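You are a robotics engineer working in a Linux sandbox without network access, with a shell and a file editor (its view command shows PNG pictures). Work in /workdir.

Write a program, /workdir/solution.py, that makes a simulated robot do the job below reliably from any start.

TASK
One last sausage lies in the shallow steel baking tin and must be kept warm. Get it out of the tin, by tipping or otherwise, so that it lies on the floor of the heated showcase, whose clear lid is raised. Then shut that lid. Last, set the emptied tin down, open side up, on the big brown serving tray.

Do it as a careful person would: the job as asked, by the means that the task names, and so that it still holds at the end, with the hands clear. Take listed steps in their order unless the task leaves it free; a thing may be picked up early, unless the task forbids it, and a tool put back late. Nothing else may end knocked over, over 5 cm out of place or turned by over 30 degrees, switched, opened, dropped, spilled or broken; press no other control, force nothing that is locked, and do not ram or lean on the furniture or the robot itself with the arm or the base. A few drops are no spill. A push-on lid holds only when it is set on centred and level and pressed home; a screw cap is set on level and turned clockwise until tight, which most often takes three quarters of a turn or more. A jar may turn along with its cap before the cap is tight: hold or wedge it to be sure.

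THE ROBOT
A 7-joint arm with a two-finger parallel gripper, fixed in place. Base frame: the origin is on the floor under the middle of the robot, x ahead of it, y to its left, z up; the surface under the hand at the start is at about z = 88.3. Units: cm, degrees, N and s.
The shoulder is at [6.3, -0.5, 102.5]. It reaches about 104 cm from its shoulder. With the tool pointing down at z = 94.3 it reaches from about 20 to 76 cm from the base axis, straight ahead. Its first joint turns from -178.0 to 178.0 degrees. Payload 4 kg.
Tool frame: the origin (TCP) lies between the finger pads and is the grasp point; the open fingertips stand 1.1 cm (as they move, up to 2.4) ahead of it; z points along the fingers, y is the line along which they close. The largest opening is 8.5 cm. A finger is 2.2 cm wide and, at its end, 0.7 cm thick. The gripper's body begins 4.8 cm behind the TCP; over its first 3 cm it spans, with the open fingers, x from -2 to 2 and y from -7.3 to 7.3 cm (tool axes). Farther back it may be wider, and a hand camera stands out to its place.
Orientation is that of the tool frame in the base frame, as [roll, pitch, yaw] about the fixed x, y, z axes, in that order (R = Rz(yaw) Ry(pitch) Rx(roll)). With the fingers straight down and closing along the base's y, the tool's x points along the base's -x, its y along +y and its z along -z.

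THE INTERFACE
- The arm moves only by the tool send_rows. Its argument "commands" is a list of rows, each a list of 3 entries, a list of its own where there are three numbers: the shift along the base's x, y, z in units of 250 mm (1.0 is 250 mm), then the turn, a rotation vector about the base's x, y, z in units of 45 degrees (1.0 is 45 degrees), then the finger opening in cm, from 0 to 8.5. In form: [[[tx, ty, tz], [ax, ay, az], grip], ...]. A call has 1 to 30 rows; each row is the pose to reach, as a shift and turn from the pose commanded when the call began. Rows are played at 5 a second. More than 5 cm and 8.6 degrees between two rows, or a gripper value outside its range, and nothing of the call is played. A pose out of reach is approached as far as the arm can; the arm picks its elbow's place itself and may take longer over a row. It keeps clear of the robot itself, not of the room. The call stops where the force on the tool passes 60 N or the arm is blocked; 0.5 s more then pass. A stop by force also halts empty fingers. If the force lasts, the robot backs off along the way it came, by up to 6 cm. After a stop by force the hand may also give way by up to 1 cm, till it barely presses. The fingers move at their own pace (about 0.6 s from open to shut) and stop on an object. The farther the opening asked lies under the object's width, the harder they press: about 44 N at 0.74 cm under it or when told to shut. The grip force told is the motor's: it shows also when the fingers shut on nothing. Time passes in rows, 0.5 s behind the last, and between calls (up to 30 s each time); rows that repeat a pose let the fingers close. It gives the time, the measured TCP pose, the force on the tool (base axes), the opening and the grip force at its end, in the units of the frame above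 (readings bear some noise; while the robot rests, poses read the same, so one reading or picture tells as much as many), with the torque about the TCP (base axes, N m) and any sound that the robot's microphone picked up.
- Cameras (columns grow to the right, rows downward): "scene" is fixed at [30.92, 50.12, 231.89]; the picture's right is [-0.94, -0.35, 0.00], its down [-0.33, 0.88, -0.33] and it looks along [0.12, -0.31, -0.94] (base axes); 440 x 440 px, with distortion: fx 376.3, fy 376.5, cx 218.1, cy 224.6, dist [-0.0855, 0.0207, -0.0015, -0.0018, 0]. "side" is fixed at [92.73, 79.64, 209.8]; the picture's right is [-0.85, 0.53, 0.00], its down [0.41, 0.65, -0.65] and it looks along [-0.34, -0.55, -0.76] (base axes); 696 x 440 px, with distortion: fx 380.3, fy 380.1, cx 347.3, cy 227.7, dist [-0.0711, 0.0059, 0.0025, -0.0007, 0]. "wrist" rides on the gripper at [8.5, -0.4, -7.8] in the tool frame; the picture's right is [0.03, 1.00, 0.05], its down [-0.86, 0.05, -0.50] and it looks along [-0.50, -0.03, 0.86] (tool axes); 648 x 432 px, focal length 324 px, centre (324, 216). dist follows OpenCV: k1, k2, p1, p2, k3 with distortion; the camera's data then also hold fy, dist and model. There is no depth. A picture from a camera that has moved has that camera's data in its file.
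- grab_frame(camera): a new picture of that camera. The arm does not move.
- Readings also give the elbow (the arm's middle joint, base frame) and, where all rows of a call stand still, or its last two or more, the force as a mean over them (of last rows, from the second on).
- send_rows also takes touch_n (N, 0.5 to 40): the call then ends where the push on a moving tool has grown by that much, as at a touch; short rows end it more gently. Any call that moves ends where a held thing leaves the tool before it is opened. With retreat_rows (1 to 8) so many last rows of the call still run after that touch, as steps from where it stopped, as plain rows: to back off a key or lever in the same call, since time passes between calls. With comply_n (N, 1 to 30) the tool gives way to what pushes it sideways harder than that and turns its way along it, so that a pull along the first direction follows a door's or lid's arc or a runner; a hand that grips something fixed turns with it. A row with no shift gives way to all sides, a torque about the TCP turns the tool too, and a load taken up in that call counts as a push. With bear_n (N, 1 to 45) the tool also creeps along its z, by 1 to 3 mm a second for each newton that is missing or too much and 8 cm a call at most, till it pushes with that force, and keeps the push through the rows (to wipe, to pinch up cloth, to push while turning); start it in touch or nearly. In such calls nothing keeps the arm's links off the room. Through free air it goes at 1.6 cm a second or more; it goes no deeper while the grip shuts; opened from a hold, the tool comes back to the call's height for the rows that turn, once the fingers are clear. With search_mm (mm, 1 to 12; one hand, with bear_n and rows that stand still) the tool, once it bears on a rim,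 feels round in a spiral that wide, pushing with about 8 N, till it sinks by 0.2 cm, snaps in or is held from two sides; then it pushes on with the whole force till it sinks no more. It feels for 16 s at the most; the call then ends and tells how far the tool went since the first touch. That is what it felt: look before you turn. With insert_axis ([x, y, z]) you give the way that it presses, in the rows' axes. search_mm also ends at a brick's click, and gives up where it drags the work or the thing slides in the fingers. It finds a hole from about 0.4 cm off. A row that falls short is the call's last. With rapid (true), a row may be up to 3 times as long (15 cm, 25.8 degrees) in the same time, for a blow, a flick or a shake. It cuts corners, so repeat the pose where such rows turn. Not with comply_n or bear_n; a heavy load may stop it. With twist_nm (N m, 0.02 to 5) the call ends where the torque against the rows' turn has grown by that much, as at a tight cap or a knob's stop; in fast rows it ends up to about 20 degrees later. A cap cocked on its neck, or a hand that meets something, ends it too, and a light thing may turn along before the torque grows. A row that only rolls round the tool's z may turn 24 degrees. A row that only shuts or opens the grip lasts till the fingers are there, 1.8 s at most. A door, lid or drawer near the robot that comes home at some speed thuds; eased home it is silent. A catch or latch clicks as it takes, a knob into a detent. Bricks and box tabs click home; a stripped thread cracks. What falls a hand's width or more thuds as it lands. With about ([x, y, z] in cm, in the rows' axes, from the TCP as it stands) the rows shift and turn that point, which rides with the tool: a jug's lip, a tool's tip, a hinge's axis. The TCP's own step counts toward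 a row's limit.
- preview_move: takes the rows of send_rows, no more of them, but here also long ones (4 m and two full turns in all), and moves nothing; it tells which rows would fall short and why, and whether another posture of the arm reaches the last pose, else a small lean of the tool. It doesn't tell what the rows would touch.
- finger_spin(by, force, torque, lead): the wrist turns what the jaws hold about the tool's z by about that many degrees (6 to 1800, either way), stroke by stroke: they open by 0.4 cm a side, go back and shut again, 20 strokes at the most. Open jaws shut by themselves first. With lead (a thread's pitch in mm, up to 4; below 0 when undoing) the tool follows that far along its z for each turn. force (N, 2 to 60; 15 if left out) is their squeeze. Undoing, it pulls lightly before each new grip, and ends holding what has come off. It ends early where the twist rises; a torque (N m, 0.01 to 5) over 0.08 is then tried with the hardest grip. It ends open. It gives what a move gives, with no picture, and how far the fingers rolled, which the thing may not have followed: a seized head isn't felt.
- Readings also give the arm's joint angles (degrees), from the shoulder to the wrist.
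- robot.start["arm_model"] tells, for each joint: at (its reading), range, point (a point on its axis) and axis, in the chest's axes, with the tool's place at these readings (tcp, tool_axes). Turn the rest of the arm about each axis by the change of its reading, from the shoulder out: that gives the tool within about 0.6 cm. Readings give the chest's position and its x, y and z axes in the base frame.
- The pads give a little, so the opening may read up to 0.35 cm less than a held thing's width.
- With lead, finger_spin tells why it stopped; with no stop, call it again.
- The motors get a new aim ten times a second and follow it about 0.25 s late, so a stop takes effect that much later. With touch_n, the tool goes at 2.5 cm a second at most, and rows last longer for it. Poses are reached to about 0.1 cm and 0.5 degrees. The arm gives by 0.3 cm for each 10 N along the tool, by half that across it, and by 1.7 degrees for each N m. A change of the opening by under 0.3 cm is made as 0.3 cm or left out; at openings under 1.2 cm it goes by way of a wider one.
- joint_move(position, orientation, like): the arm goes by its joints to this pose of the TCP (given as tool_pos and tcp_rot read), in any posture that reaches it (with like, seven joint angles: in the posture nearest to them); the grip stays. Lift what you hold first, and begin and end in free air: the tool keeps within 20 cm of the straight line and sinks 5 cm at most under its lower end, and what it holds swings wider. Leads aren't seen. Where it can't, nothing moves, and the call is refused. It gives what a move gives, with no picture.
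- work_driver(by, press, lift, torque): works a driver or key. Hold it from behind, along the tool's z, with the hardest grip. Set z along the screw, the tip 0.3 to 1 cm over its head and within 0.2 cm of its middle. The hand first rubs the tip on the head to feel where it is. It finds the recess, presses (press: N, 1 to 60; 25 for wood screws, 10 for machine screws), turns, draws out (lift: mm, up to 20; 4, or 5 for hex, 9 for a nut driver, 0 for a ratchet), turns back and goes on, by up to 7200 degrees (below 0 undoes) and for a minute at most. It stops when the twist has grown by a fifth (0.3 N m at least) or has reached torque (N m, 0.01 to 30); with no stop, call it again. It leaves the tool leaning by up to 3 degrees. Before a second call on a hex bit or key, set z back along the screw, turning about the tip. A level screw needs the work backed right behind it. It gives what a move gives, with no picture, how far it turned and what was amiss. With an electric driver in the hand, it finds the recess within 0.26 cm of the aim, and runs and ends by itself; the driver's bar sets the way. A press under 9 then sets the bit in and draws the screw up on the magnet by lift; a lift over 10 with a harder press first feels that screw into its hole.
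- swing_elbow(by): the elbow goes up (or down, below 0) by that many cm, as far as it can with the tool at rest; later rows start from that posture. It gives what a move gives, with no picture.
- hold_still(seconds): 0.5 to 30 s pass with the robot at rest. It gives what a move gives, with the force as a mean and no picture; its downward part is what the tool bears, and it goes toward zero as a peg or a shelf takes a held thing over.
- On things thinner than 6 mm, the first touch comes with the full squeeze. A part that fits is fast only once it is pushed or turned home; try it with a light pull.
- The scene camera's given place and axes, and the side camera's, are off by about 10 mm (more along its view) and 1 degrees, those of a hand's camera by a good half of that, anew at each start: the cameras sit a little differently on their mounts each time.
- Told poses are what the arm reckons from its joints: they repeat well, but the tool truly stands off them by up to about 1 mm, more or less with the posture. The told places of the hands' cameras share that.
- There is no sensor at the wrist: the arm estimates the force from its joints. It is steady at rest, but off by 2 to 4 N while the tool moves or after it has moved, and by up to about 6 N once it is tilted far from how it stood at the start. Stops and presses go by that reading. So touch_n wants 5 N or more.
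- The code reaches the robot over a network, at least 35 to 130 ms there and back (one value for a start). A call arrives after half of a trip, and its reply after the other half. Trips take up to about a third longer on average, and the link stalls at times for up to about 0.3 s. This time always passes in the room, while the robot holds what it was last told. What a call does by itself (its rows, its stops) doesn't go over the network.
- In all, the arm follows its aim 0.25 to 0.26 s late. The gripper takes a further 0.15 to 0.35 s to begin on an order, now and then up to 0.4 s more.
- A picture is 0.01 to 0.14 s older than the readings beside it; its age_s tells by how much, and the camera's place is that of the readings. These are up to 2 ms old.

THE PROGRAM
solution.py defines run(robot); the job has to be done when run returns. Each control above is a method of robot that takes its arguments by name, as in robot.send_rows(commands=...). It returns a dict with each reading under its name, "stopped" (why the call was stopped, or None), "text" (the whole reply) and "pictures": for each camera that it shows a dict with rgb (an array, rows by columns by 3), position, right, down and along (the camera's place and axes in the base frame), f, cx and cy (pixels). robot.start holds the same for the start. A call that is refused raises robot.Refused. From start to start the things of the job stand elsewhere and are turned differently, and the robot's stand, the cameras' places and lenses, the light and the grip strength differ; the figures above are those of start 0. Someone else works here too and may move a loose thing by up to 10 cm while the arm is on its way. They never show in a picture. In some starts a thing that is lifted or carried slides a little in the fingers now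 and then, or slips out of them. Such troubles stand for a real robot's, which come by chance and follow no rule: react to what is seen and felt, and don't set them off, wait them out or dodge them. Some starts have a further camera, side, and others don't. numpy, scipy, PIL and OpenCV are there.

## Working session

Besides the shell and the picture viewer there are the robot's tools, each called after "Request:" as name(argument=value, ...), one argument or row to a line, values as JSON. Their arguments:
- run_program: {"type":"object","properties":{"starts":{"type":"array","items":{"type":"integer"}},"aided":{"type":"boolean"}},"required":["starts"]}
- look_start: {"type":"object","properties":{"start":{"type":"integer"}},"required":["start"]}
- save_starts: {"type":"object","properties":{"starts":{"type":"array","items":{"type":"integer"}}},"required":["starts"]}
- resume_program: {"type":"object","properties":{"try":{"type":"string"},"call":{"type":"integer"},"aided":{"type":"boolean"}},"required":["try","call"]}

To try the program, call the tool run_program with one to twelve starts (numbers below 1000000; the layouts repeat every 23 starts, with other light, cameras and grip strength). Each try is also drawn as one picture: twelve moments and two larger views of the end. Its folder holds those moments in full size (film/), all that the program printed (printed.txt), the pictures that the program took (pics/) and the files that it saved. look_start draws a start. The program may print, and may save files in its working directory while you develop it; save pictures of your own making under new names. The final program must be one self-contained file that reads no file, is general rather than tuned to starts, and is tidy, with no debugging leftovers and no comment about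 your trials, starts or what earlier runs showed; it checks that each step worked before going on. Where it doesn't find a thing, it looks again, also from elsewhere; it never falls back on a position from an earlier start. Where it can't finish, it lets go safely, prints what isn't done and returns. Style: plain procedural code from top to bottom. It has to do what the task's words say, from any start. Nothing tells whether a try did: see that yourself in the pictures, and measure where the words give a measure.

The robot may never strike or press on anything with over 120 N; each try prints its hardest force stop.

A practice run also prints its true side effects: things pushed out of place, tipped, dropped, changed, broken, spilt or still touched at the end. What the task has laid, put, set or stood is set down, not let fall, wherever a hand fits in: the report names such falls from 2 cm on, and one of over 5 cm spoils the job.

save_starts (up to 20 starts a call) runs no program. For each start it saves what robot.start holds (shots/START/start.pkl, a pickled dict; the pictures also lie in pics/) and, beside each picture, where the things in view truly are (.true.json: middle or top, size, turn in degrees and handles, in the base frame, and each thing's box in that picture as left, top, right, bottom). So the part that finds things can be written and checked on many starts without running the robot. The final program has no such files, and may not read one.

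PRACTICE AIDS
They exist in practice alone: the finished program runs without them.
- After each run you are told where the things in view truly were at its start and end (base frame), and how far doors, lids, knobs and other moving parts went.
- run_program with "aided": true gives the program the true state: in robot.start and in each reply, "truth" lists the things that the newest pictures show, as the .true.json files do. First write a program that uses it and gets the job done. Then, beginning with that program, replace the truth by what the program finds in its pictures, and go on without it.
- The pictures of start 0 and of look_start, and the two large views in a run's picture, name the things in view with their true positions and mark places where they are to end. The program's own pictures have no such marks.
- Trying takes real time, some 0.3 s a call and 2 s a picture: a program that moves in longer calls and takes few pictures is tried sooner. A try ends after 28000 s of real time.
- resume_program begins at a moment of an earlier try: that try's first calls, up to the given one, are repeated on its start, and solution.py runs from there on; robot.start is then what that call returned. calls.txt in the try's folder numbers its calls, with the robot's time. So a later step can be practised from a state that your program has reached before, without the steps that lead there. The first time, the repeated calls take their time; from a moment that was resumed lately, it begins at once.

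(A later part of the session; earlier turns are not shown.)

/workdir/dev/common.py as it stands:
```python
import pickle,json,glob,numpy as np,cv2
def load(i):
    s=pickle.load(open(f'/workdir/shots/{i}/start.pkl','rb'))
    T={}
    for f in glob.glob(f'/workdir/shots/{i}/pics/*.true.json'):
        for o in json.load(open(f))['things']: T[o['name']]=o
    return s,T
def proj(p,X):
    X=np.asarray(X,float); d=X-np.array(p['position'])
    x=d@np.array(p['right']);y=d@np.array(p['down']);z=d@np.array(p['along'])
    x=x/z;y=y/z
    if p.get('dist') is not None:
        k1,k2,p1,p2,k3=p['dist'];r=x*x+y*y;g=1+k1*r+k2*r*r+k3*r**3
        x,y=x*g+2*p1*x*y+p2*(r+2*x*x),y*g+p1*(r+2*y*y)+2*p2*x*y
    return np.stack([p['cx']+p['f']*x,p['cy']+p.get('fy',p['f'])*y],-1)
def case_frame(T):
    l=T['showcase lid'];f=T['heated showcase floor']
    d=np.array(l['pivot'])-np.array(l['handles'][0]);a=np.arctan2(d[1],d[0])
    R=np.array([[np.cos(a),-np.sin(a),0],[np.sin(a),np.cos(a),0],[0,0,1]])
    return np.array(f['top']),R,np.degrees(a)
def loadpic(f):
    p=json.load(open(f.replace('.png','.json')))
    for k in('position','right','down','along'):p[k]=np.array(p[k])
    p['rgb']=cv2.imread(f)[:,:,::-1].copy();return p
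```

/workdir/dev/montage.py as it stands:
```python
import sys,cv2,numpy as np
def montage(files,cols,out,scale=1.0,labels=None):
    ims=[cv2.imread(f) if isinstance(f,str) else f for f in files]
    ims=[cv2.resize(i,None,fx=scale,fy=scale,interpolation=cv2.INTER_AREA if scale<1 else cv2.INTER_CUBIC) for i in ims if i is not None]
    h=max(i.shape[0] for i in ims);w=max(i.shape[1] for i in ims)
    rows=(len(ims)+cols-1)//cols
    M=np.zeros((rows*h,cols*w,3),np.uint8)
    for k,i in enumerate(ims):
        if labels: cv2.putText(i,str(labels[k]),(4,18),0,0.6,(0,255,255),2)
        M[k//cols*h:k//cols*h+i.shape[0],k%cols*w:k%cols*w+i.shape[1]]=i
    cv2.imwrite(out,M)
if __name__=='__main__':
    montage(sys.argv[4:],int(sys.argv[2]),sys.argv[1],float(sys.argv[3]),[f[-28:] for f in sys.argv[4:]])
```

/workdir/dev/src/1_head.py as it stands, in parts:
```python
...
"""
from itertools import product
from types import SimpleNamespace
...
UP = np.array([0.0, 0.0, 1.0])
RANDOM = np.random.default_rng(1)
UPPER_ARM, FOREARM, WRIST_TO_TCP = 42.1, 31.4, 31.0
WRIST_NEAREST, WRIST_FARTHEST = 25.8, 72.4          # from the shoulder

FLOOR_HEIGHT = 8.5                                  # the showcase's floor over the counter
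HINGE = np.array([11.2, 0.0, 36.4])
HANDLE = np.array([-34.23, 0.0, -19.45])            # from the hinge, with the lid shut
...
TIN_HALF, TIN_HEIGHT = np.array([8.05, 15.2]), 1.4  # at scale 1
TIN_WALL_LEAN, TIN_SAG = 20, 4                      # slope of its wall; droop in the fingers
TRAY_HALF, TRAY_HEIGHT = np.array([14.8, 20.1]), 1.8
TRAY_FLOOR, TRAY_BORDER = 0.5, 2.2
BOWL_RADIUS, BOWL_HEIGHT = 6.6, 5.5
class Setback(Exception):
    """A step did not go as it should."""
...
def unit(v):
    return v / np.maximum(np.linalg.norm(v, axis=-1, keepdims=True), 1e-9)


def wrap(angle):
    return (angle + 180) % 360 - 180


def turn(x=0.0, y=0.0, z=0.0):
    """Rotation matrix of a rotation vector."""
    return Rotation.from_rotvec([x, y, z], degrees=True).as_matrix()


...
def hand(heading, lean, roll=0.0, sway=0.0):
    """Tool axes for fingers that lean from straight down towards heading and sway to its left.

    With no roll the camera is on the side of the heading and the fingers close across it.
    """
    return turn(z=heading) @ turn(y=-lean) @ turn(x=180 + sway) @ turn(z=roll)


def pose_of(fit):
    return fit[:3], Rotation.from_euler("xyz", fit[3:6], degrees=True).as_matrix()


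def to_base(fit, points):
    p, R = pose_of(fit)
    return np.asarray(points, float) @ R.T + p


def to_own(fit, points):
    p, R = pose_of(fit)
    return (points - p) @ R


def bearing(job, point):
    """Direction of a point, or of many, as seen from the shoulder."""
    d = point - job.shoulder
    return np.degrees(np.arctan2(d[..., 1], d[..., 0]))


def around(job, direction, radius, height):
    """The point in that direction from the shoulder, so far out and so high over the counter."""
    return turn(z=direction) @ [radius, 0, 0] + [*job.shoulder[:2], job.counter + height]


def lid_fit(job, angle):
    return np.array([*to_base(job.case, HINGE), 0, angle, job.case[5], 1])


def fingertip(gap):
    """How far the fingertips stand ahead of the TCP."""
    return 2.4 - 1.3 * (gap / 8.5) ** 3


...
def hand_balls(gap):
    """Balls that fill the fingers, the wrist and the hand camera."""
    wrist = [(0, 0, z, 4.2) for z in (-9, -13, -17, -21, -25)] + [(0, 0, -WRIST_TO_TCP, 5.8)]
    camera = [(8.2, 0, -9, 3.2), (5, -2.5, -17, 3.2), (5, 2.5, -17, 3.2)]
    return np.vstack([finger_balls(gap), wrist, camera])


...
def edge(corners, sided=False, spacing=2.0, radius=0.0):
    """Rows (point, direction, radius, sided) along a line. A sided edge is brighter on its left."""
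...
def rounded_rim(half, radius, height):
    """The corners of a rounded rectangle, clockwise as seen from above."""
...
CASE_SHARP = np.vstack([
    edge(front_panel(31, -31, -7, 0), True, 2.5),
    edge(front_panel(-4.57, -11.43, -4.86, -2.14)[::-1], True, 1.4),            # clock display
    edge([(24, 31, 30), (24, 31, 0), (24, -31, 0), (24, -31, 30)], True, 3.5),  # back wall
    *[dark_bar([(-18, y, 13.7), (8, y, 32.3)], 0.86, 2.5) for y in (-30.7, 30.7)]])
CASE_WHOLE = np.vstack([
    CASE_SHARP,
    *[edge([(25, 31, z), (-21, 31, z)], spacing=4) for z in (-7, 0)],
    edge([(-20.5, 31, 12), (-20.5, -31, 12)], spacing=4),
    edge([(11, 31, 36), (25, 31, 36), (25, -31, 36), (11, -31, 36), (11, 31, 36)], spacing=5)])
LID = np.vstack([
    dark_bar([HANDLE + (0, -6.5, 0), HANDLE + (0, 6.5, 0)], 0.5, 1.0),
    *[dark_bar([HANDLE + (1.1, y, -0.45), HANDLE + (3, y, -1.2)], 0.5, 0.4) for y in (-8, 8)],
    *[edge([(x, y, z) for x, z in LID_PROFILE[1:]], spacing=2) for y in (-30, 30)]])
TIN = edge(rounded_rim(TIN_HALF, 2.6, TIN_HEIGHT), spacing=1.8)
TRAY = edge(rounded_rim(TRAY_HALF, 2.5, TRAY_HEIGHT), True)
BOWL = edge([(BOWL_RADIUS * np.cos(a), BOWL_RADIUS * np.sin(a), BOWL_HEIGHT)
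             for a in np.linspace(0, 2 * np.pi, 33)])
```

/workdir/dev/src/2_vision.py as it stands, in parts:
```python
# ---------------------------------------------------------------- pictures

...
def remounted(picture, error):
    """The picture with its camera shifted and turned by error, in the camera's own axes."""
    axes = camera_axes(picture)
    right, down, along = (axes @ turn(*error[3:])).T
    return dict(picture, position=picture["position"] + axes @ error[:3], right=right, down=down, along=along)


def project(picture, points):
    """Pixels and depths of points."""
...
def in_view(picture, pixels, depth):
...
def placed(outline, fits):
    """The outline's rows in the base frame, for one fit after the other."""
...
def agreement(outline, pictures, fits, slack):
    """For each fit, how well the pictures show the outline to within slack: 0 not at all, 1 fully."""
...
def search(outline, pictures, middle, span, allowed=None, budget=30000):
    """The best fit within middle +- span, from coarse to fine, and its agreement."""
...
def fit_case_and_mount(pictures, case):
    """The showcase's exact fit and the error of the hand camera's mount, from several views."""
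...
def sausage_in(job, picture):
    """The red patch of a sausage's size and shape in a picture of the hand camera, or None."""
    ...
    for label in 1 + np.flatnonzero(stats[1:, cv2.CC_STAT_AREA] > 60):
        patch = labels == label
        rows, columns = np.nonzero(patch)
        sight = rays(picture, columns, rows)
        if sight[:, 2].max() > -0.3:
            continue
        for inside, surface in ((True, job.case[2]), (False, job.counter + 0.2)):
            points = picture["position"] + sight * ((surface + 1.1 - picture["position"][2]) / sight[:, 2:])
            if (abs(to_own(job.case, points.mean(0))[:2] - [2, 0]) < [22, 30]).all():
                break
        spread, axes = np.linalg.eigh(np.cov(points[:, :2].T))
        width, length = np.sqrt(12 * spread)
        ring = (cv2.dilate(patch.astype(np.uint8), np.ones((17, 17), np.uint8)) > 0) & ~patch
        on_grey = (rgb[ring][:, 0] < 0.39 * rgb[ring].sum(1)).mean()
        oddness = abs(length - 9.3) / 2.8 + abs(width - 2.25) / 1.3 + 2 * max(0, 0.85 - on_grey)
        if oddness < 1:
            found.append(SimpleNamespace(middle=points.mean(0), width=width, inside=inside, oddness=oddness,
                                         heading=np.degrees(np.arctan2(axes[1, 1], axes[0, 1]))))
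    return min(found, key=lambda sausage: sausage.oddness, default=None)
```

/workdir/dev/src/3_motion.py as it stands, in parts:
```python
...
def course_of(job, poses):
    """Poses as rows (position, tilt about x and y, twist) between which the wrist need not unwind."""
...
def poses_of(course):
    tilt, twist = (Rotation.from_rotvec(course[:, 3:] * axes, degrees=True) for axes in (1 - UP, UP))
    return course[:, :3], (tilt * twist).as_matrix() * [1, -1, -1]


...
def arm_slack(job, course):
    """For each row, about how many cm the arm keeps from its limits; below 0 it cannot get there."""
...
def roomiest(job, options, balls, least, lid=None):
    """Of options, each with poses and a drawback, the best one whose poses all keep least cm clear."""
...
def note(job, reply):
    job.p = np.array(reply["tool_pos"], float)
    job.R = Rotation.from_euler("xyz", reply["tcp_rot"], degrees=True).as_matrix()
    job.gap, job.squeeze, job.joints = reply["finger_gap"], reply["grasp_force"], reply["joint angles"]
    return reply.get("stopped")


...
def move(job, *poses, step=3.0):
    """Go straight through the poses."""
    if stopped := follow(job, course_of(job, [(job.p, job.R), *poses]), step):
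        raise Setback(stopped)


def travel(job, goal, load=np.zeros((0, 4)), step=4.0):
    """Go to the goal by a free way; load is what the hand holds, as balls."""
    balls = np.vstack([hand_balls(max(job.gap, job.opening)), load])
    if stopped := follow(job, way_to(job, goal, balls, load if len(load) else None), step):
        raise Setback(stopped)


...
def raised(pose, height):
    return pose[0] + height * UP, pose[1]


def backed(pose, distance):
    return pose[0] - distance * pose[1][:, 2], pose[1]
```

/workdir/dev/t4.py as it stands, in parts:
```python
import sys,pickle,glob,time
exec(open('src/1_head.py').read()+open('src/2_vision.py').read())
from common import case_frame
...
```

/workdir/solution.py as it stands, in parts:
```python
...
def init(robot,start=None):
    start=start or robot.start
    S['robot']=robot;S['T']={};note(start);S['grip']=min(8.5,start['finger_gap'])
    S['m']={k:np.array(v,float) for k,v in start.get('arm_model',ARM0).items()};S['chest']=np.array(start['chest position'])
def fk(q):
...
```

View /workdir/dev/out/m.png

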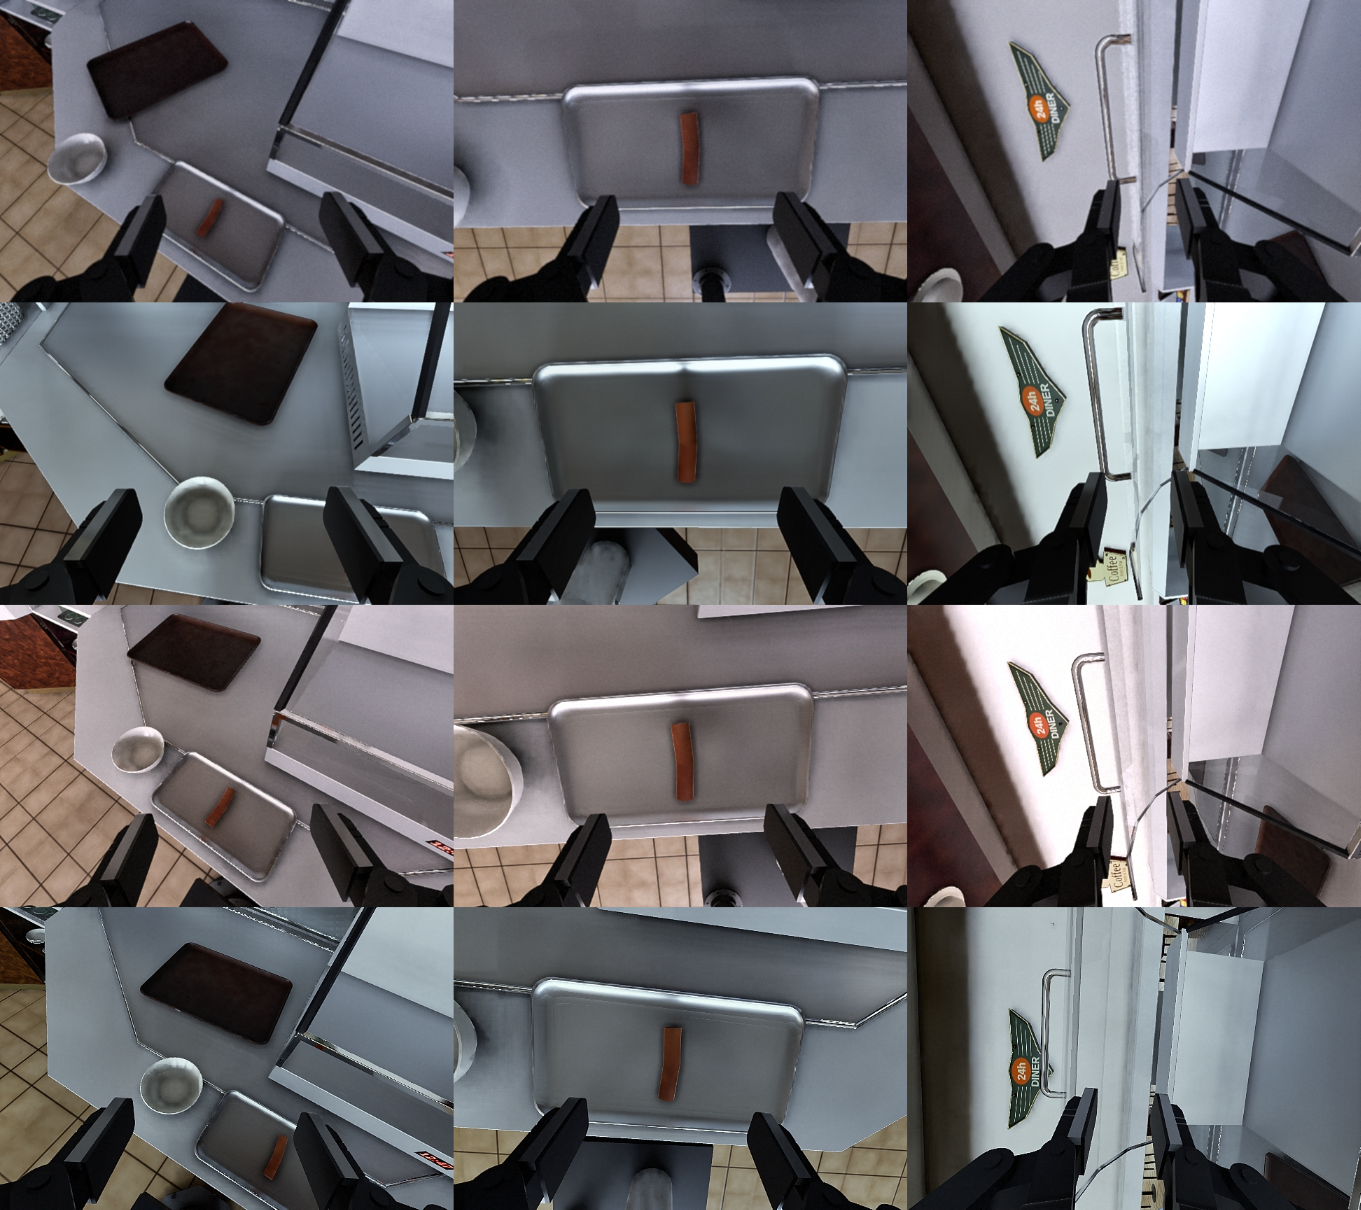

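```bash
cd /workdir/dev && cat > src/4_steps.py <<'E'
# ---------------------------------------------------------------- looking round

def straighten_arm(job, direction):
    """Go to a resting pose near the robot and take up the plain posture, elbow raised."""
    p, R = around(job, direction, 21, 29.5), hand(direction, 0)
    if job.case is not None:
        travel(job, (p, R))
    plain = np.array([direction, -13, 0, 101, 0, 91, 0])
    for share in (1, 1, 0.5, 1, 0.5, 1):
        off = plain - job.joints
        if abs(off).max() < 12:
            break
        with suppress(job.robot.Refused):
            note(job, job.robot.joint_move(
                position=p.tolist(), orientation=Rotation.from_matrix(R).as_euler("xyz", degrees=True).tolist(),
                like=(job.joints + share * off).tolist()))


def draw_back(job):
    """Bring the hand near the robot and unwind it, so that its camera faces outward."""
    first = course_of(job, [(job.p, job.R)])[0]
    rest = around(job, 0, 21, 29.5)
    unwound = 360 * round((first[5] - job.joints[6]) / 360)
    if stopped := follow(job, np.array([first, [*rest[:2], *first[2:]], [*rest, 0, 0, unwound]]), 4):
        raise Setback(stopped)
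    straighten_arm(job, 0)


def look_out(job, direction, radius, height, lean, roll=0.0, aside=0.0):
    """A picture from near the robot in that direction."""
    move(job, (around(job, direction, radius, height), hand(direction + aside, lean, roll)), step=4)
    return snapshot(job)


def look_at(job, point, distance):
    """A picture of a point from as nearly above it as the arm and the showcase allow."""
    options = []
    for aside, lean, farther in product((0, -25, 25, -50, 50), (5, 15, 30, 45, 60, 75), (0, 6, 14)):
        R = hand(bearing(job, point) + aside, lean)
        pose = (point - R @ (CAMERA_PLACE + (distance + farther) * CAMERA_ALONG), R)
        drawback = abs(lean - 22) / 15 + abs(aside) / 40 + farther / 8
        options.append(SimpleNamespace(poses=[pose], drawback=drawback))
    view = roomiest(job, options, hand_balls(8.5), 2)
    if view is None:
        return snapshot(job)
    travel(job, view.poses[0])
    set_fingers(job, 8.5, rows=1)
    return snapshot(job)


def spots_to_search(job, likely):
    """The likely place first, then places all over the counter and the showcase's floor."""
    low = -FLOOR_HEIGHT
    others = to_base(job.case, [(-35, 35, low), (-35, 5, low), (-5, 12, 0), (-32, 62, low),
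                                (-5, 60, low), (-35, -22, low), (-5, -12, 0)])
    return list(others) if likely is None else [likely, *sorted(others, key=lambda p: np.linalg.norm(p - likely))]


def survey(job):
    """Find the showcase, its lid, the tray and the bowl, and calibrate the hand camera on the way."""
    def facing_robot(fits):
        distance = np.linalg.norm(fits[:, :2] - job.shoulder[:2], axis=1)
        return (distance < 105) & (distance * np.cos(np.radians(bearing(job, fits[:, :3]) - fits[:, 5])) > 50)

    def in_reach(fits):
        return np.linalg.norm(fits[:, :2] - job.shoulder[:2], axis=1) < 108

    job.case, job.mount = None, np.zeros(6)
    if job.setbacks:
        fixed = [name for name in job.robot.start["pictures"] if name != "wrist"]
        pictures = [job.robot.grab_frame(camera=name)["pictures"][name] for name in fixed]
        pictures += [look_out(job, direction, 23, 40, 70) for direction in (30, -15, -60)]
    else:
        pictures = [picture for name, picture in job.robot.start["pictures"].items() if name != "wrist"]
    rough, _ = search(CASE_WHOLE, pictures, [50, 0, job.counter + FLOOR_HEIGHT, 0, 0, 0, 1],
                      [55, 100, 1, 0, 0, 75, 0], facing_robot, 150000)

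    ahead = bearing(job, rough[:3])
    move(job, (around(job, (bearing(job, job.p) + ahead + 90) / 2, 24, 34), hand(ahead + 45, 25)), step=4)
    pictures = [look_out(job, ahead + left, 25, 38.5, 55) for left in (90, 45, 0)]
    pictures += [look_out(job, ahead, 27, 30.5, 45, roll, aside) for roll, aside in ((-80, -10), (80, -25))]
    pictures.append(look_out(job, ahead, 26, 44.5, 85))
    rough, _ = search(CASE_SHARP, pictures[1:], rough, [8, 8, 2.5, 0, 0, 6, 0])
    case, mount = fit_case_and_mount(pictures[1:], rough)
    pictures = [remounted(picture, mount) for picture in pictures]
    if agreement(CASE_SHARP, pictures[1:], case[None], 0.1)[0] < 0.45:
        raise Setback("the showcase is not in sight")
    job.case, job.mount, job.counter = case, mount, case[2] - FLOOR_HEIGHT

    everywhere = [50, 0, job.counter, 0, 0, 0, 1.03]
    job.tray, _ = search(TRAY, pictures[:3], everywhere, [65, 110, 0, 0, 0, 95, 0.12], in_reach, 100000)
    bowl, score = search(BOWL, pictures[:3], everywhere, [55, 90, 0, 0, 0, 0, 0.08], in_reach)
    job.bowl = bowl[:3] if score > 0.35 else None
    sausages = [sausage for picture in pictures[:3] if (sausage := sausage_in(job, picture))]
    if sausages:
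        job.sausage_spot = job.tin_spot = min(sausages, key=lambda sausage: sausage.oddness).middle
    look_at_lid(job, 13)


# ---------------------------------------------------------------- carrying

def holding(job):
    return job.held is not None and job.squeeze > 1 and job.gap > 0.15


def take(job, middle, balls):
    """Note that the fingers hold a thing with that middle, filled by those balls (base frame)."""
    job.held = SimpleNamespace(origin=(job.p, job.R), middle=(middle - job.p) @ job.R,
                               balls=np.column_stack([(balls[:, :3] - job.p) @ job.R, balls[:, 3]]))


def release(job):
    set_fingers(job, min(8.5, job.gap + 1.4))
    job.held = None


def let_go(job):
    """Put what the hand still holds back where it came from, and get the fingers clear."""
    with suppress(Setback, job.robot.Refused):
        if holding(job):
            travel(job, raised(job.held.origin, 6), job.held.balls, step=2.5)
    with suppress(job.robot.Refused):
        if holding(job):
            feel(job, (job.counter - job.p[2]) * UP, step=0.5)
        release(job)
        if job.case is not None:
            feel(job, -3.5 * job.R[:, 2], force=12, step=0.5)


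# ---------------------------------------------------------------- the sausage

def find_sausage(job):
    for spot in spots_to_search(job, job.sausage_spot):
        if sausage := sausage_in(job, look_at(job, spot, 27)):
            job.sausage_spot = sausage.middle
            return sausage
    raise Setback("the sausage is not in sight")


def sausage_hold(job, sausage):
    """The best way to take the sausage across its middle, or None."""
    options = []
    for end, lean, along, sway in product((0, 180), range(-10, 45, 5), (0, -2, 2), (0, -15, 15)):
        R = hand(sausage.heading + end, lean, 0, sway)
        tip = sausage.middle + turn(z=sausage.heading) @ [along, 0, -1.1 + 0.02 * (abs(lean) + 2 * abs(sway))]
        pose = backed((tip, R), fingertip(4))
        options.append(SimpleNamespace(pose=pose, lean=lean, sway=sway, poses=[raised(pose, 1.5), raised(pose, 6)],
                                       drawback=abs(lean - 15) / 12 + abs(along) / 2 + abs(sway) / 8))
    return roomiest(job, options, hand_balls(4.5), 0.7)


def close_gently(job, width):
    """Close in small stages until the pads press just enough. Each stage starts from wider open."""
    for opening in np.arange(width + 0.5, 0.55 * width, -0.11):
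        stage = [[[0, 0, 0], [0, 0, 0], float(value)] for value in (opening + 0.5, opening, opening, opening)]
        job.opening = opening
        note(job, job.robot.send_rows(commands=stage))
        if job.squeeze > 3:
            return
    raise Setback("the fingers closed beside the sausage")


def pick_sausage(job, sausage):
    """Take the sausage as it lies at the last moment. Gives the hold used."""
    for _ in range(5):
        hold = sausage_hold(job, sausage)
        if hold is None:
            raise Setback("the hand cannot get at the sausage")
        job.opening = 5.5
        travel(job, raised(hold.pose, 6))
        before, sausage = sausage, sausage_in(job, snapshot(job))
        if sausage is None:
            sausage = find_sausage(job)
        elif np.linalg.norm(sausage.middle - before.middle) < 1 and abs(wrap(2 * (sausage.heading - before.heading))) < 12:
            break
    else:
        raise Setback("the sausage does not lie still")
    job.sausage_spot = sausage.middle
    pose = (hold.pose[0] + sausage.middle - before.middle, hold.pose[1])
    job.opening = sausage.width + (RANDOM.uniform(1, 3) if job.setbacks else 2.3)
    move(job, raised(pose, 4.5))
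    if not feel(job, -6 * UP, step=0.4) or job.p[2] > pose[0][2] + 1.6:
        raise Setback("the fingers did not get down beside the sausage")
    move(job, raised((job.p, pose[1]), 0.3))
    close_gently(job, sausage.width)
    line = np.outer([-4, 0, 4], turn(z=sausage.heading)[:, 0]) + sausage.middle
    take(job, sausage.middle, np.column_stack([line, [1.4] * 3]))
    return hold


def lay_sausage(job, hold):
    """Carry the held sausage in under the raised lid and lay it on the showcase's floor."""
    options = []
    for x, y, heading, more in product((-3, -6, -9, -11), range(-10, 21, 5), range(-45, 46, 15), (0, 10)):
        lean = hold.lean + more
        tip = to_base(job.case, (x, y, 0.3 + 0.02 * (abs(lean) + 2 * abs(hold.sway))))
        pose = backed((tip, hand(job.case[5] + heading, lean, 0, hold.sway)), fingertip(2))
        drawback = abs(x + 6) / 6 + abs(y - 10) / 30 + abs(heading) / 60 + more / 8
        options.append(SimpleNamespace(pose=pose, poses=[raised(pose, 3.5)], drawback=drawback))
    place = roomiest(job, options, hand_balls(4), 1)
    if place is None:
        raise Setback("the showcase's floor is out of reach")
    try:
        move(job, raised(job.held.origin, 4.5), step=1.5)
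        if holding(job):
            travel(job, place.poses[0], job.held.balls, step=2.5)
        if not holding(job):
            raise Setback("the sausage slipped out")
        if not feel(job, -5 * UP, step=0.25) or job.p[2] > place.pose[0][2] + 1.8:
            raise Setback("the sausage did not come down on the floor")
    finally:
        job.sausage_spot = surface_under(job, job.p + job.R @ job.held.middle)
    release(job)
    move(job, place.poses[0])


def put_sausage_in(job):
    straighten_arm(job, job.case[5] + 25)
    sausage = find_sausage(job)
    if sausage.inside and (job.laid or job.setbacks > 3 or sausage_hold(job, sausage) is None):
        return
    lay_sausage(job, pick_sausage(job, sausage))
    job.laid = True
    if not find_sausage(job).inside:
        raise Setback("the sausage is not in the showcase")


# ---------------------------------------------------------------- the lid

def handle_way(job):
    """Poses that keep the handle between the fingers all the way down from where the lid stands."""
    angles = np.linspace(job.lid, 0, 13)
    bars = [to_base(lid_fit(job, angle), HANDLE) for angle in angles]
    options = []
    for roll, aside, first, last in product((90, -90), range(-40, 21, 10), (90, 80, 70, 60), (70, 60, 50, 40)):
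        leans = np.interp(angles, [0, max(job.lid, 40)], [last, first])
        poses = [backed((bar, hand(job.case[5], lean, roll, aside)), 0.7) for bar, lean in zip(bars, leans)]
        options.append(SimpleNamespace(
            arc=poses, poses=[backed(poses[0], 13), *poses, backed(poses[-1], 6)],
            drawback=abs(aside) / 20 + abs(first - 72) / 20 + abs(last - 65) / 15 + (roll < 0) / 2))
    balls = hand_balls(3.4)
    way = roomiest(job, options, balls[balls[:, 3] >= 2], 1, np.r_[job.lid, angles, 0])
    if way is None:
        raise Setback("the lid's handle is out of reach")
    return way.arc


def measure_lid(job, pictures):
    fit, score = search(LID, pictures, lid_fit(job, 39), [0, 0, 0, 0, 42, 0, 0])
    if score < 0.15:
        raise Setback("the lid's handle is not in sight")
    job.lid = max(fit[4], 0)


def look_at_lid(job, distance, earlier=()):
    job.opening = 3.4
    travel(job, backed(handle_way(job)[0], distance))
    pictures = [*earlier, snapshot(job)]
    measure_lid(job, pictures)
    return pictures


def shut_lid(job):
    """Lead the lid down by its handle, held loosely, and press it home."""
    straighten_arm(job, job.case[5] + 25)
    look_at_lid(job, 7, look_at_lid(job, 13))
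    arc = handle_way(job)
    travel(job, backed(arc[0], 5))
    if feel(job, arc[0][0] - job.p, force=12, step=0.5) and np.linalg.norm(job.p - arc[0][0]) > 0.8:
        raise Setback("the fingers did not get round the handle")
    set_fingers(job, 1.6)
    move(job, *arc, step=1.2)
    home = unit(to_base(lid_fit(job, -1), HANDLE) - to_base(lid_fit(job, 0), HANDLE))
    across = job.R[:, 1] * np.sign(job.R[:, 1] @ home)
    pressed = feel(job, 2.5 * unit(home + 2 * across), force=min(12 + 8 * job.setbacks, 36), step=0.2)
    move(job, arc[-1])
    set_fingers(job, 3.4)
    move(job, backed(arc[-1], 6))
    job.lid = 0
    measure_lid(job, [snapshot(job)])
    if job.lid > 1.5 or not pressed:
        raise Setback("the lid is not quite shut")


# ---------------------------------------------------------------- the tin

def find_tray(job):
    for spot in spots_to_search(job, job.tray[:3]):
        tray, score = search(TRAY, [look_at(job, spot, 48)], [*spot[:2], job.counter, 0, 0, 0, 1.03],
                             [20, 20, 0, 0, 0, 95, 0.12])
        if score > 0.35:
            job.tray = tray
            return
    raise Setback("the serving tray is not in sight")


def find_tin(job):
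    for spot in spots_to_search(job, job.tin_spot):
        picture = look_at(job, spot, 32)
        tin = tin_in(job, picture, spot, 16)
        if tin is not None:
            job.tin_spot = tin[:3]
            return tin, picture
    raise Setback("the tin is not in sight")


def room_on_tray(job, tin):
    """How far the tin's bottom keeps from the tray's raised border; below 0 it is not within it."""
    bottom = to_base(tin, rounded_rim((TIN_HALF - 0.5) * tin[6], 2.2, 0))
    return ((TRAY_HALF - TRAY_BORDER) * job.tray[6] - abs(to_own(job.tray, bottom)[:, :2])).min()


def pinch(tin, side, lean, roll, sway):
    """The pose that pinches the middle of one of the tin's long walls, right down to its foot."""
    p, R = pose_of(tin)
    R = R @ turn(z=side)
    tip = p + R @ [0.62 - TIN_HALF[0] * tin[6], 0, 0.4 + 1.1 * abs(np.sin(np.radians(sway)))]
    return backed((tip, R @ hand(0, lean, roll, sway)), fingertip(0))


def tin_plan(job, tin):
    """A pinch that can both lift the tin and set it down within the tray, or None."""
    towards = turn(z=bearing(job, job.tray[:3]))[:, 0]
    targets = [np.array([*(job.tray[:3] + TRAY_FLOOR * UP - nearer * towards), 0, 0, job.tray[5] + end + skew, tin[6]])
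               for end, skew, nearer in product((0, 180), (0, -10, 10), (0, 1.2, 2.4))]
    targets = [(target, room) for target in targets if (room := room_on_tray(job, target)) > 0.9]
    off_case = -turn(z=job.case[5])[:, 0] * (1.5 if to_own(job.case, tin[:3])[0] < -25 else 0)
    level = TIN_WALL_LEAN + TIN_SAG
    options = []
    for side, roll, sway in product((0, 180), (90, -90), range(-40, 41, 10)):
        lifted = raised(pinch(tin + [*off_case, 0, 0, 0, 0], side, level, roll, sway), CARRY_HEIGHT)
        places = [(pinch(target, side, level, roll, sway), target, room) for target, room in targets]
        for lean in (20, 12, 5):
            pose = pinch(tin, side, lean, roll, sway)
            options += [SimpleNamespace(
                grip=(side, lean, roll, sway), lifted=lifted, place=place, target=target,
                poses=[raised(pose, 1.5), raised(pose, 6), lifted, raised(place, CARRY_HEIGHT), raised(place, 1.5)],
                drawback=(20 - lean) / 15 + (sway / 25) ** 2 - room / 2.5) for place, target, room in places]
    return roomiest(job, options, hand_balls(2.4), 0.7)


def pick_tin(job, tin):
    """Pinch the tin's wall where it is at the last moment. Gives the plan for the rest of the way."""
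    for _ in range(4):
        plan = tin_plan(job, tin)
        if plan is None:
            raise Setback("no hold on the tin reaches the tray")
        pose = pinch(tin, *plan.grip)
        job.opening = 2.6
        travel(job, raised(pose, 5))
        if still_there(TIN, snapshot(job), tin):
            break
        tin, _ = find_tin(job)
    move(job, raised(pose, 3.5))
    for opening in (2.6, 1.25):
        set_fingers(job, opening, rows=1)
        if not feel(job, (pose[0][2] - 1.2 - job.p[2]) * UP, step=0.4 if opening > 2 else 0.2):
            raise Setback("the fingers found nothing under the tin's wall")
    set_fingers(job, 0, rows=4)
    take(job, tin[:3], tin_balls(tin))
    if not holding(job) or job.gap > 1:
        raise Setback("the fingers missed the tin's wall")
    return plan


def set_tin_down(job, plan):
    """Carry the held tin over to the tray and lower it until the tray bears it."""
    p, R = plan.place
    job.held.balls[:, :3] = (tin_balls(plan.target)[:, :3] - p) @ R
    try:
        move(job, plan.lifted, step=1.2)
        if holding(job):
            travel(job, raised(plan.place, CARRY_HEIGHT), job.held.balls, step=2.5)
        if not holding(job):
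            raise Setback("the tin slipped out")
        snapshot(job)
        move(job, raised(plan.place, 2.5), step=1.5)
        feel(job, -3.2 * UP, force=8, step=0.25)
    finally:
        job.tin_spot = surface_under(job, job.p + job.R @ job.held.middle)
    height = job.p[2] - p[2]
    release(job)
    move(job, backed((job.p, job.R), 3), raised(backed((job.p, job.R), 3), 3), step=1.2)
    job.set_down = height < 2


def put_tin_on_tray(job):
    straighten_arm(job, job.case[5] + 25)
    find_tray(job)
    tin, _ = find_tin(job)
    if room_on_tray(job, tin) > 0 and (job.set_down or job.setbacks > 3):
        return
    set_tin_down(job, pick_tin(job, tin))
    find_tray(job)
    if room_on_tray(job, find_tin(job)[0]) < 0:
        raise Setback("the tin is not within the tray")


# ---------------------------------------------------------------- the job

def attempt(job, step):
    """Do a step, anew after each setback. Tells whether it worked in the end."""
    for job.setbacks in range(7):
        try:
            step(job)
            return True
        except (Setback, job.robot.Refused) as setback:
            print(f"{step.__name__}: {setback}")
            let_go(job)
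    return False


def withdraw(job):
    travel(job, (around(job, job.case[5] + 25, 24, 29.5), hand(job.case[5] + 25, 0)))


def run(robot):
    job = SimpleNamespace(
        robot=robot, opening=8.5, mount=np.zeros(6), counter=COUNTER_ABOUT, setbacks=0, held=None,
        shoulder=np.add(robot.start["chest position"], [*robot.start["arm_model"]["point"][0][:2], 0]),
        case=None, lid=55, tray=None, bowl=None, sausage_spot=None, tin_spot=None, laid=False, set_down=False)
    note(job, robot.start)
    tasks = [(put_sausage_in, "laying the sausage in the showcase"), (shut_lid, "shutting the lid"),
             (put_tin_on_tray, "setting the tin on the serving tray")]
    if attempt(job, draw_back) and attempt(job, survey):
        while tasks and attempt(job, tasks[0][0]):
            tasks.pop(0)
        attempt(job, withdraw)
    print("Not done: " + ", ".join(name for _, name in tasks) + "." if tasks else "The job is done.")
E
python3 - <<'E'
import re
h=open('src/1_head.py').read()
h=h.replace("from itertools import product","from contextlib import suppress\nfrom itertools import product")
h=h.replace("""          # from the shoulder
""","""          # from the shoulder
CAMERA_PLACE, CAMERA_ALONG = np.array([8.5, 0, -7.8]), np.array([-0.5, 0, 0.866])  # in tool axes
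CARRY_HEIGHT = 8.0
""")
h=h.replace("FLOOR_HEIGHT = 8.5 ","COUNTER_ABOUT = 88.3                                # where the search for its height begins\nFLOOR_HEIGHT = 8.5 ")
h=h.replace("TRAY_FLOOR, TRAY_BORDER = 0.5, 2.2","TRAY_FLOOR, TRAY_BORDER = 0.7, 2.2")
h=h.replace('''def lid_fit(''','''def in_case(job, point):
    """Whether a point is straight over the showcase's floor."""
    return bool((abs(to_own(job.case, point)[:2] - [2, 0]) < [22, 30]).all())


def surface_under(job, point):
    return np.array([*point[:2], job.case[2] if in_case(job, point) else job.counter])


def lid_fit(''')
h=h.rstrip()+'''


def tin_balls(tin):
    """Balls along the rim of the tin with that fit, in the base frame."""
    rim = placed(TIN[::2], tin)[:, :3] - 0.7 * UP
    return np.column_stack([rim, np.full(len(rim), 0.8)])


'''
open('src/1_head.py','w').write(h)
v=open('src/2_vision.py').read()
v=v.replace("if (abs(to_own(job.case, points.mean(0))[:2] - [2, 0]) < [22, 30]).all():","if in_case(job, points.mean(0)):")
v=v.replace("abs(length - 9.3) / 2.8 + abs(width - 2.25) / 1.3 + 2 * max(0, 0.85 - on_grey)\n        if oddness < 1:","abs(length - 9.1) / 3.2 + abs(width - 2.1) / 1.4 + 2 * max(0, 0.85 - on_grey)\n        if oddness < 1 and np.linalg.norm(points.mean(0) - job.shoulder) < 100:")
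v=v.rstrip()+'''


def tin_in(job, picture, spot, span):
    """The tin's fit within span of the spot, or None. Its floor is never as dark as the tray."""
    grey = cv2.blur(picture["rgb"][..., 1].astype(np.float32), (7, 7))
    dark = grey < 0.26 * np.percentile(grey, 85)
    floor = edge([(-4, -13, 0), (-4, 13, 0), (4, 13, 0), (4, -13, 0)], spacing=7)

    def bright_inside(fits):
        pixels, depth = project(picture, placed(floor, fits)[:, :3])
        seen = in_view(picture, pixels, depth)
        columns, rows = np.where(seen, pixels.T, 0).astype(int)
        return (seen & dark[rows, columns]).reshape(len(fits), -1).mean(1) < 0.3

    height = job.counter
    for _ in range(2):
        tin, score = search(TIN, [picture], [*spot[:2], height, 0, 0, 0, job.tray[6]],
                            [span, span, 0, 0, 0, 95, 0.05], bright_inside)
        if height > job.counter or (abs(to_own(job.tray, tin[:3])[:2]) > TRAY_HALF * job.tray[6]).any():
            break
        height += TRAY_FLOOR
    return tin if score > 0.24 else None


def still_there(outline, picture, fit):
    """Whether the picture shows the thing as well at its known place as anywhere round it."""
    here = search(outline, [picture], fit, [0.5, 0.5, 0.3, 0, 0, 1.5, 0])[1]
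    return here > max(0.08, 0.85 * search(outline, [picture], fit, [11, 11, 0, 0, 0, 20, 0], budget=8000)[1])


'''
open('src/2_vision.py','w').write(v)
E
cat > src/9_debug.py <<'E'


import time as _time
np.set_printoptions(precision=2, suppress=True, linewidth=200)
_T = {}
_LOG = []
_last = {}
def _log(*a):
    with open("log.txt", "a") as f:
        print("t%.0f" % _last.get("clock", 0), *a, file=f)
def _wrap(name, after):
    inner = globals()[name]
    def outer(*a, **k):
        t = _time.time()
        try:
            r = inner(*a, **k)
        except Exception as e:
            _log(name, "RAISED", repr(e)[:150]); raise
        s = after(r, *a, **k)
        if s is not None: _log(name, s, "(%.0fs)" % (_time.time() - t))
        return r
    outer.__name__ = name
    globals()[name] = outer
def _truth(r):
    for o in r.get("truth") or []: _T[o["name"]] = o
def _t(n):
    o = _T.get(n)
    if not o: return ""
    return " TRUE %s" % o["now"] if "now" in o else " TRUE %s yaw %s tilt %s" % (o["centre"], o["yaw"], o["tilt"])
def _note(r, job, reply):
    _last.update(reply); _truth(reply)
    for l in reply["text"].split("\n"):
        if "sound" in l or "hear" in l: _log("SOUND", l)
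def _state(job):
    return "p %s gap %.2f %.1fN F %s q %s" % (job.p, job.gap, job.squeeze, _last["wrist_force"], np.round(job.joints).astype(int))
_wrap("note", _note)
_names = {id(CASE_WHOLE): "case", id(CASE_SHARP): "case2", id(LID): "showcase lid", id(TIN): "baking tray", id(TRAY): "serving tray", id(BOWL): "bowl"}
_wrap("search", lambda r, o, *a, **k: "%s %s %.2f%s" % (_names.get(id(o)), r[0], r[1], _t(_names.get(id(o)))))
_wrap("fit_case_and_mount", lambda r, *a: "%s %s %s" % (*r, _T.get("heated showcase floor", {}).get("top", "")))
_wrap("sausage_in", lambda r, *a: r and "%s w%.2f h%.0f o%.2f %s%s" % (r.middle, r.width, r.heading, r.oddness, r.inside, _t("sausage")))
_wrap("follow", lambda r, job, c, *a, **k: "%s -> %s | %s | %s" % (k or "", c[-1].round(1), _state(job), (r or "")[:60]))
_wrap("set_fingers", lambda r, job, o, **k: "%.2f %s" % (o, _state(job)) if o < 8 else None)
_wrap("close_gently", lambda r, job, o: _state(job))
_wrap("roomiest", lambda r, job, o, *a: {k: v for k, v in vars(r).items() if k in ("grip", "lean", "sway", "drawback", "target")} if r else "NONE")
_wrap("still_there", lambda r, *a: r)
_PICS = []
def _snap(r, job):
    import pickle
    _PICS.append(dict({k: v for k, v in r.items() if k not in ("rgb", "hidden")}, tool=(job.p, job.R, job.gap), truth=dict(_T),
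                      job={k: v for k, v in vars(job).items() if k != "robot"}))
    pickle.dump(_PICS, open("snaps.pkl", "wb"))
    return len(_PICS)
_wrap("snapshot", _snap)
for _n in ("survey", "put_sausage_in", "shut_lid", "put_tin_on_tray"): _wrap(_n, lambda r, job: "==== DONE")
_run = run
class _Robot:
    def __init__(s, r): s.r = r
    def __getattr__(s, n): return getattr(s.r, n)
    def grab_frame(s, **k):
        r = s.r.grab_frame(**k); _truth(r); return r
def run(robot):
    _run(_Robot(robot))
E
cat > mk.sh <<'E'
#!/bin/sh
cd /workdir/dev/src
if [ "$1" = final ]; then cat 1_head.py 2_vision.py 3_motion.py 4_steps.py > /workdir/solution.py
else cat 1_head.py 2_vision.py 3_motion.py 4_steps.py 9_debug.py $1 > /workdir/solution.py; fi
python3 -m pyflakes /workdir/solution.py 2>/dev/null; python3 -c "import ast;ast.parse(open('/workdir/solution.py').read())"; wc -l /workdir/solution.py
E
chmod +x mk.sh; ./mk.sh
cat > p2.py <<'E'
# offline dry run of the planning with perfect kinematics
import sys,time
exec(''.join(open('src/%s.py'%n).read() for n in('1_head','2_vision','3_motion','4_steps')))
from common import load,case_frame
np.set_printoptions(precision=1,suppress=True,linewidth=200)
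def follow(job,course,step,**k):
    p,R=poses_of(course[-1:]);job.p,job.R=p[0],R[0];job.gap=job.opening
    c=np.concatenate([np.linspace(a,b,5) for a,b in zip(course,course[1:])]);s=arm_slack(job,c).min()
    if s<-.3: job.l+=' [slack %.1f %s]'%(s,sys._getframe(2).f_code.co_name)
def set_fingers(job,o,rows=1): job.gap=job.opening=o
def snapshot(job): return None
for i in map(int,sys.argv[1:]):
    s,T=load(i);o,C,a=case_frame(T);t0=time.time()
    job=SimpleNamespace(case=np.array([*o,0,0,a,1]),counter=o[2]-8.5,shoulder=np.array([6,0,102.5]),lid=55,setbacks=0,gap=8.5,opening=8.5,l='%d'%i,squeeze=5)
    job.bowl=to_base(job.case,(-35,62,-8.5))
    t=T['baking tray'];y=T['serving tray']
    tin=np.array([*t['centre'][:2],job.counter,0,0,t['yaw']+90,t['size'][0]/30.7]);job.bowl=to_base(job.case,(-35,to_own(job.case,tin[:3])[1]+27,-8.5))
    job.tray=np.array([*y['centre'][:2],job.counter,0,0,y['yaw']+90,y['size'][0]/40.3])
    ah=bearing(job,o);job.p,job.R=around(job,ah,26,44.5),hand(ah,85)
    rest=(around(job,a+25,21,29.5),hand(a+25,0))
    try:
        st='lid0';travel(job,backed(handle_way(job)[0],13));job.lid=T['showcase lid']['now']
        st='rest';travel(job,rest)
        z=SimpleNamespace(middle=np.array([*T['sausage']['centre'][:2],job.counter+1.3]),heading=a,width=2.2)
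        st='look';look_at(job,z.middle,27);h=sausage_hold(job,z);job.l+=' saus %d %d'%(h.lean,h.sway)
        job.opening=4.5;travel(job,raised(h.pose,6));job.opening=2.2;move(job,h.pose)
        take(job,z.middle,np.column_stack([np.outer([-4,0,4],turn(z=a)[:,0])+z.middle,[1.4]*3]))
        def feel(job,sh,**k): job.p=job.p-3.5*UP;job.l+=' put %s'%to_own(job.case,job.p);return True
        st='lay';lay_sausage(job,h)
        st='look2';look_at(job,job.sausage_spot,27);job.l+=' view %s'%to_own(job.case,job.p)
        st='rest2';travel(job,rest);arc=handle_way(job);job.opening=3.4
        job.l+=' lid %s %s'%(arc[0][1][:,2]@C,arc[-1][1][:,2]@C)
        st='lid';travel(job,backed(arc[0],13));travel(job,backed(arc[0],7));travel(job,backed(arc[0],5));move(job,*arc,backed(arc[-1],6));job.lid=0
        st='rest3';travel(job,rest);st='tray';look_at(job,job.tray[:3],48);st='tin';look_at(job,tin[:3],32)
        plan=tin_plan(job,tin)
        if plan is None: raise Setback('no plan')
        job.l+=' tin %s'%(plan.grip,);job.opening=2.6
        travel(job,raised(pinch(tin,*plan.grip),5));job.opening=0;move(job,pinch(tin,*plan.grip));take(job,tin[:3],tin_balls(tin))
        p,R=plan.place;job.held.balls[:,:3]=(tin_balls(plan.target)[:,:3]-p)@R
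        st='carry';move(job,plan.lifted);travel(job,raised(plan.place,8),job.held.balls);move(job,plan.place)
    except Setback as e: job.l+=' FAIL %s %s'%(st,e)
    print(job.l,'%.0fs'%(time.time()-t0),flush=True)
E
export OMP_NUM_THREADS=1; (python3 p2.py $(seq 0 11) > out/a.txt 2>&1 & python3 p2.py $(seq 12 22) > out/b.txt 2>&1; wait); cat out/a.txt out/b.txt
```

```text
1099 /workdir/solution.py
0 [slack -21.0 <module>] saus 15 0 put [-6.6 10.   2.9] view [-15.   10.8  20.3] lid [ 0.9 -0.  -0.3] [ 0.9 -0.  -0.5] tin (0, 20, 90, -10) 3s
1 FAIL lid0 the lid's handle is out of reach 0s
2 [slack -20.2 <module>] saus 15 0 put [-6.6 10.   2.9] view [-9.3 11.2 16. ] FAIL rest2 the lid's handle is out of reach 1s
3 [slack -20.9 <module>] saus 15 0 put [-6.6 10.   2.9] view [-9.4 10.7 16. ] FAIL rest2 the lid's handle is out of reach 1s
4 [slack -20.5 <module>] saus 15 0 FAIL lay found no free way 2s
5 [slack -20.8 <module>] saus 20 0 put [-6.8 10.   2.9] view [-9.2 11.5 16. ] FAIL rest2 the lid's handle is out of reach 1s
6 [slack -21.4 <module>] saus 10 0 put [-6.4 10.   2.8] view [-9.1 11.5 16. ] FAIL rest2 the lid's handle is out of reach 1s
7 [slack -20.9 <module>] saus 20 0 put [-6.8 10.   2.9] view [-15.   11.3  20.3] lid [ 0.9 -0.2 -0.5] [ 0.9 -0.2 -0.5] tin (0, 12, -90, 10) [slack -0.5 <module>] [slack -0.6 <module>] 4s
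8 [slack -20.9 <module>] saus 15 0 put [-6.6  0.   2.9] view [-15.   -0.6  20.3] lid [ 0.9 -0.2 -0.3] [ 0.9 -0.2 -0.5] tin (0, 20, -90, -20) 4s
9 [slack -21.4 <module>] saus 15 0 put [-6.6 10.   2.9] view [-14.8  12.1  20.3] lid [ 0.8 -0.3 -0.5] [ 0.8 -0.3 -0.5] tin (0, 20, -90, 0) 3s
10 [slack -20.5 <module>] saus 15 0 put [-6.6 10.   2.9] view [-9.5 10.4 16. ] FAIL rest2 the lid's handle is out of reach 1s
11 [slack -20.9 <module>] saus 15 0 put [-6.6 10.   2.9] view [-9.5 10.3 16. ] FAIL rest2 the lid's handle is out of reach 1s
12 [slack -20.6 <module>] saus 15 0 put [-6.6 10.   2.9] view [-14.9  11.6  20.3] lid [ 0.8 -0.3 -0.5] [ 0.8 -0.3 -0.5] tin (0, 12, -90, -10) 4s
13 [slack -21.0 <module>] saus 15 0 put [-6.6 10.   2.9] view [-14.7  12.5  20.3] lid [ 0.8 -0.3 -0.5] [ 0.8 -0.3 -0.5] tin (180, 20, -90, 10) 4s
14 [slack -20.7 <module>] saus 15 0 put [-9.6 10.   2.9] view [-12.3  11.2  16. ] FAIL rest2 the lid's handle is out of reach 2s
15 [slack -21.0 <module>] saus 15 0 put [-6.6 10.   2.9] view [-9.4 10.7 16. ] FAIL rest2 the lid's handle is out of reach 1s
16 FAIL lid0 the lid's handle is out of reach 0s
17 [slack -21.3 <module>] saus 15 0 put [-6.6 15.   2.9] view [-15.1  15.   20.3] FAIL rest2 the lid's handle is out of reach 2s
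18 [slack -21.7 <module>] saus 15 0 put [-9.6 15.   2.9] view [-12.4  15.9  16. ] FAIL rest2 the lid's handle is out of reach 2s
19 FAIL lid0 the lid's handle is out of reach 0s
20 [slack -20.9 <module>] saus 15 0 put [-6.6 10.   2.9] view [-9.4 11.  16. ] FAIL rest2 the lid's handle is out of reach 1s
21 [slack -20.5 <module>] saus 15 0 put [-6.6 10.   2.9] view [-9.4 10.9 16. ] FAIL rest2 the lid's handle is out of reach 1s
22 [slack -21.3 <module>] saus 25 0 put [-7. 10.  3.] view [-14.8  12.1  20.3] lid [ 0.9 -0.  -0.3] [ 0.9 -0.  -0.5] tin (0, 12, 90, 0) 3s
```

```bash
cd /workdir && for s in 24 39 42; do cut -c1-100 runs/007_start$s/printed.txt; done; python3 dev/montage.py dev/out/m.png 3 0.8 $(ls runs/008_start43/film/* | head -12)
```

```text
[ -76.4   34.4 -131.8   91.3   26.7  110.9  129.2]
[-139.5   13.8 -148.    91.7    7.2   99.9   -8.3]
[-139.4   13.8 -147.9   91.7    7.2   99.9   -8. ] 6.0
[ -2.2 -12.2  -1.5  92.3  -0.3  99.8   0.5] 15.8
pano90 [ 31. -44.   1. 111. -36.  72.  43.] 19 
pano45 [  4. -44.   1. 111. -24.  63.  27.] 21 
pano0 [-26. -44.  -0. 111.  -9.  59.  11.] 23 
cal0 [ -6. -36.  -5. 117.  16.  58.  52.] 26 
cal1 [ -20.  -33.  -20.  115.   19.   62. -124.] 33 
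cal2 [ 20. -54.  -6. 128.  61.  46. -62.] 37 
lid0 [ 38. -56.   8. 103.  59.  55. -35.] 39 
lid1 [ 30. -50.  18.  86.  25.  55. -92.] 42 
lid2 [ 38. -39.  24.  74.  24.  58. -90.] 43 
tin0 [ 61.  -6.   9. 111.  14.  66. -58.] 50 
tin1 [ 59.   1.  10. 122.  12.  50. -57.] 51 
{'stopped': None, 'text': 'would fall short: row 2 (row 2: joint 4 at its end (1 is at the shoulder)
{'stopped': None, 'text': 'every row is in reach', 'every row is in reach': '', 'pictures': {}}
[ -14.6  -12.5  -10.    92.4   -2.2   99.7 -175.5]
[ 61.6 -20.   37.5  93.7  12.4 102.  -23. ]
[ 51.7 -17.6  33.   93.5   9.8 101.1 -18.1] 8.7
[  1.4 -12.4   1.1  92.7   0.3  99.5  -0.2] 11.7
pano90 [  6. -44.   0. 110.  -7.  59.   8.] 14 
pano45 [-23. -44.   1. 111.   7.  58.  -8.] 16 
pano0 [-28. -44.  -0. 110.  40.  75. -46.] 18 
cal0 [ -5. -37.   9. 117.  48.  86.   8.] 21 
cal1 [ -25.  -28.   -0.  115.   44.   83. -158.] 27 
cal2 [  1. -48. -11. 127.  76.  87. -78.] 31 
lid0 [ 39. -69.  17.  59.  78.  76.  12.] 34 
lid1 [ 45. -52.  24.  16.  64.  91. -53.] 38 
lid2 [ 50. -45.  32.   2.  61.  94. -46.] 40 
tin0 [ 40. -54.  52. 110.  48.  91. -28.] 46 
tin1 [ 44. -58.  62. 122.  56.  83. -33.] 48 
{'stopped': None, 'text': 'would fall short: row 2 (row 2: joint 4 at its end (1 is at the shoulder)
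{'stopped': None, 'text': 'every row is in reach', 'every row is in reach': '', 'pictures': {}}
[ -91.6   26.6 -130.5   91.4   20.7  105.5  143.7]
[-149.    13.  -154.2   91.8    5.7   99.9   -5.1]
[-148.9   13.  -154.2   91.8    5.8   99.9   -4.9] 7.9
[ -1.  -12.3  -0.8  92.4   0.1  99.9   0. ] 19.0
pano90 [ 32. -44.   1. 112. -40.  74.  47.] 22 
pano45 [  7. -44.   1. 112. -26.  64.  31.] 25 
pano0 [-23. -45.   0. 112. -13.  58.  15.] 27 
cal0 [ -5. -37.  -7. 119.  14.  56.  55.] 30 
cal1 [ -19.  -34.  -22.  116.   16.   60. -122.] 37 
cal2 [ 24. -54.  -6. 128.  59.  43. -60.] 41 
lid0 [ 32. -49.   4. 107.  59.  48. -44.] 42 
lid1 [ 25. -45.  13.  92.  24.  48. -99.] 46 
lid2 [ 34. -32.  20.  75.  23.  53. -96.] 47 
tin0 [ 67.   0.  17. 107.  13.  64. -56.] 55 
tin1 [ 63.   7.  18. 117.   8.  49. -52.] 56 
{'stopped': None, 'text': 'would fall short: row 2 (row 2: joint 4 at its end (1 is at the shoulder)
{'stopped': None, 'text': 'every row is in reach', 'every row is in reach': '', 'pictures': {}}
```

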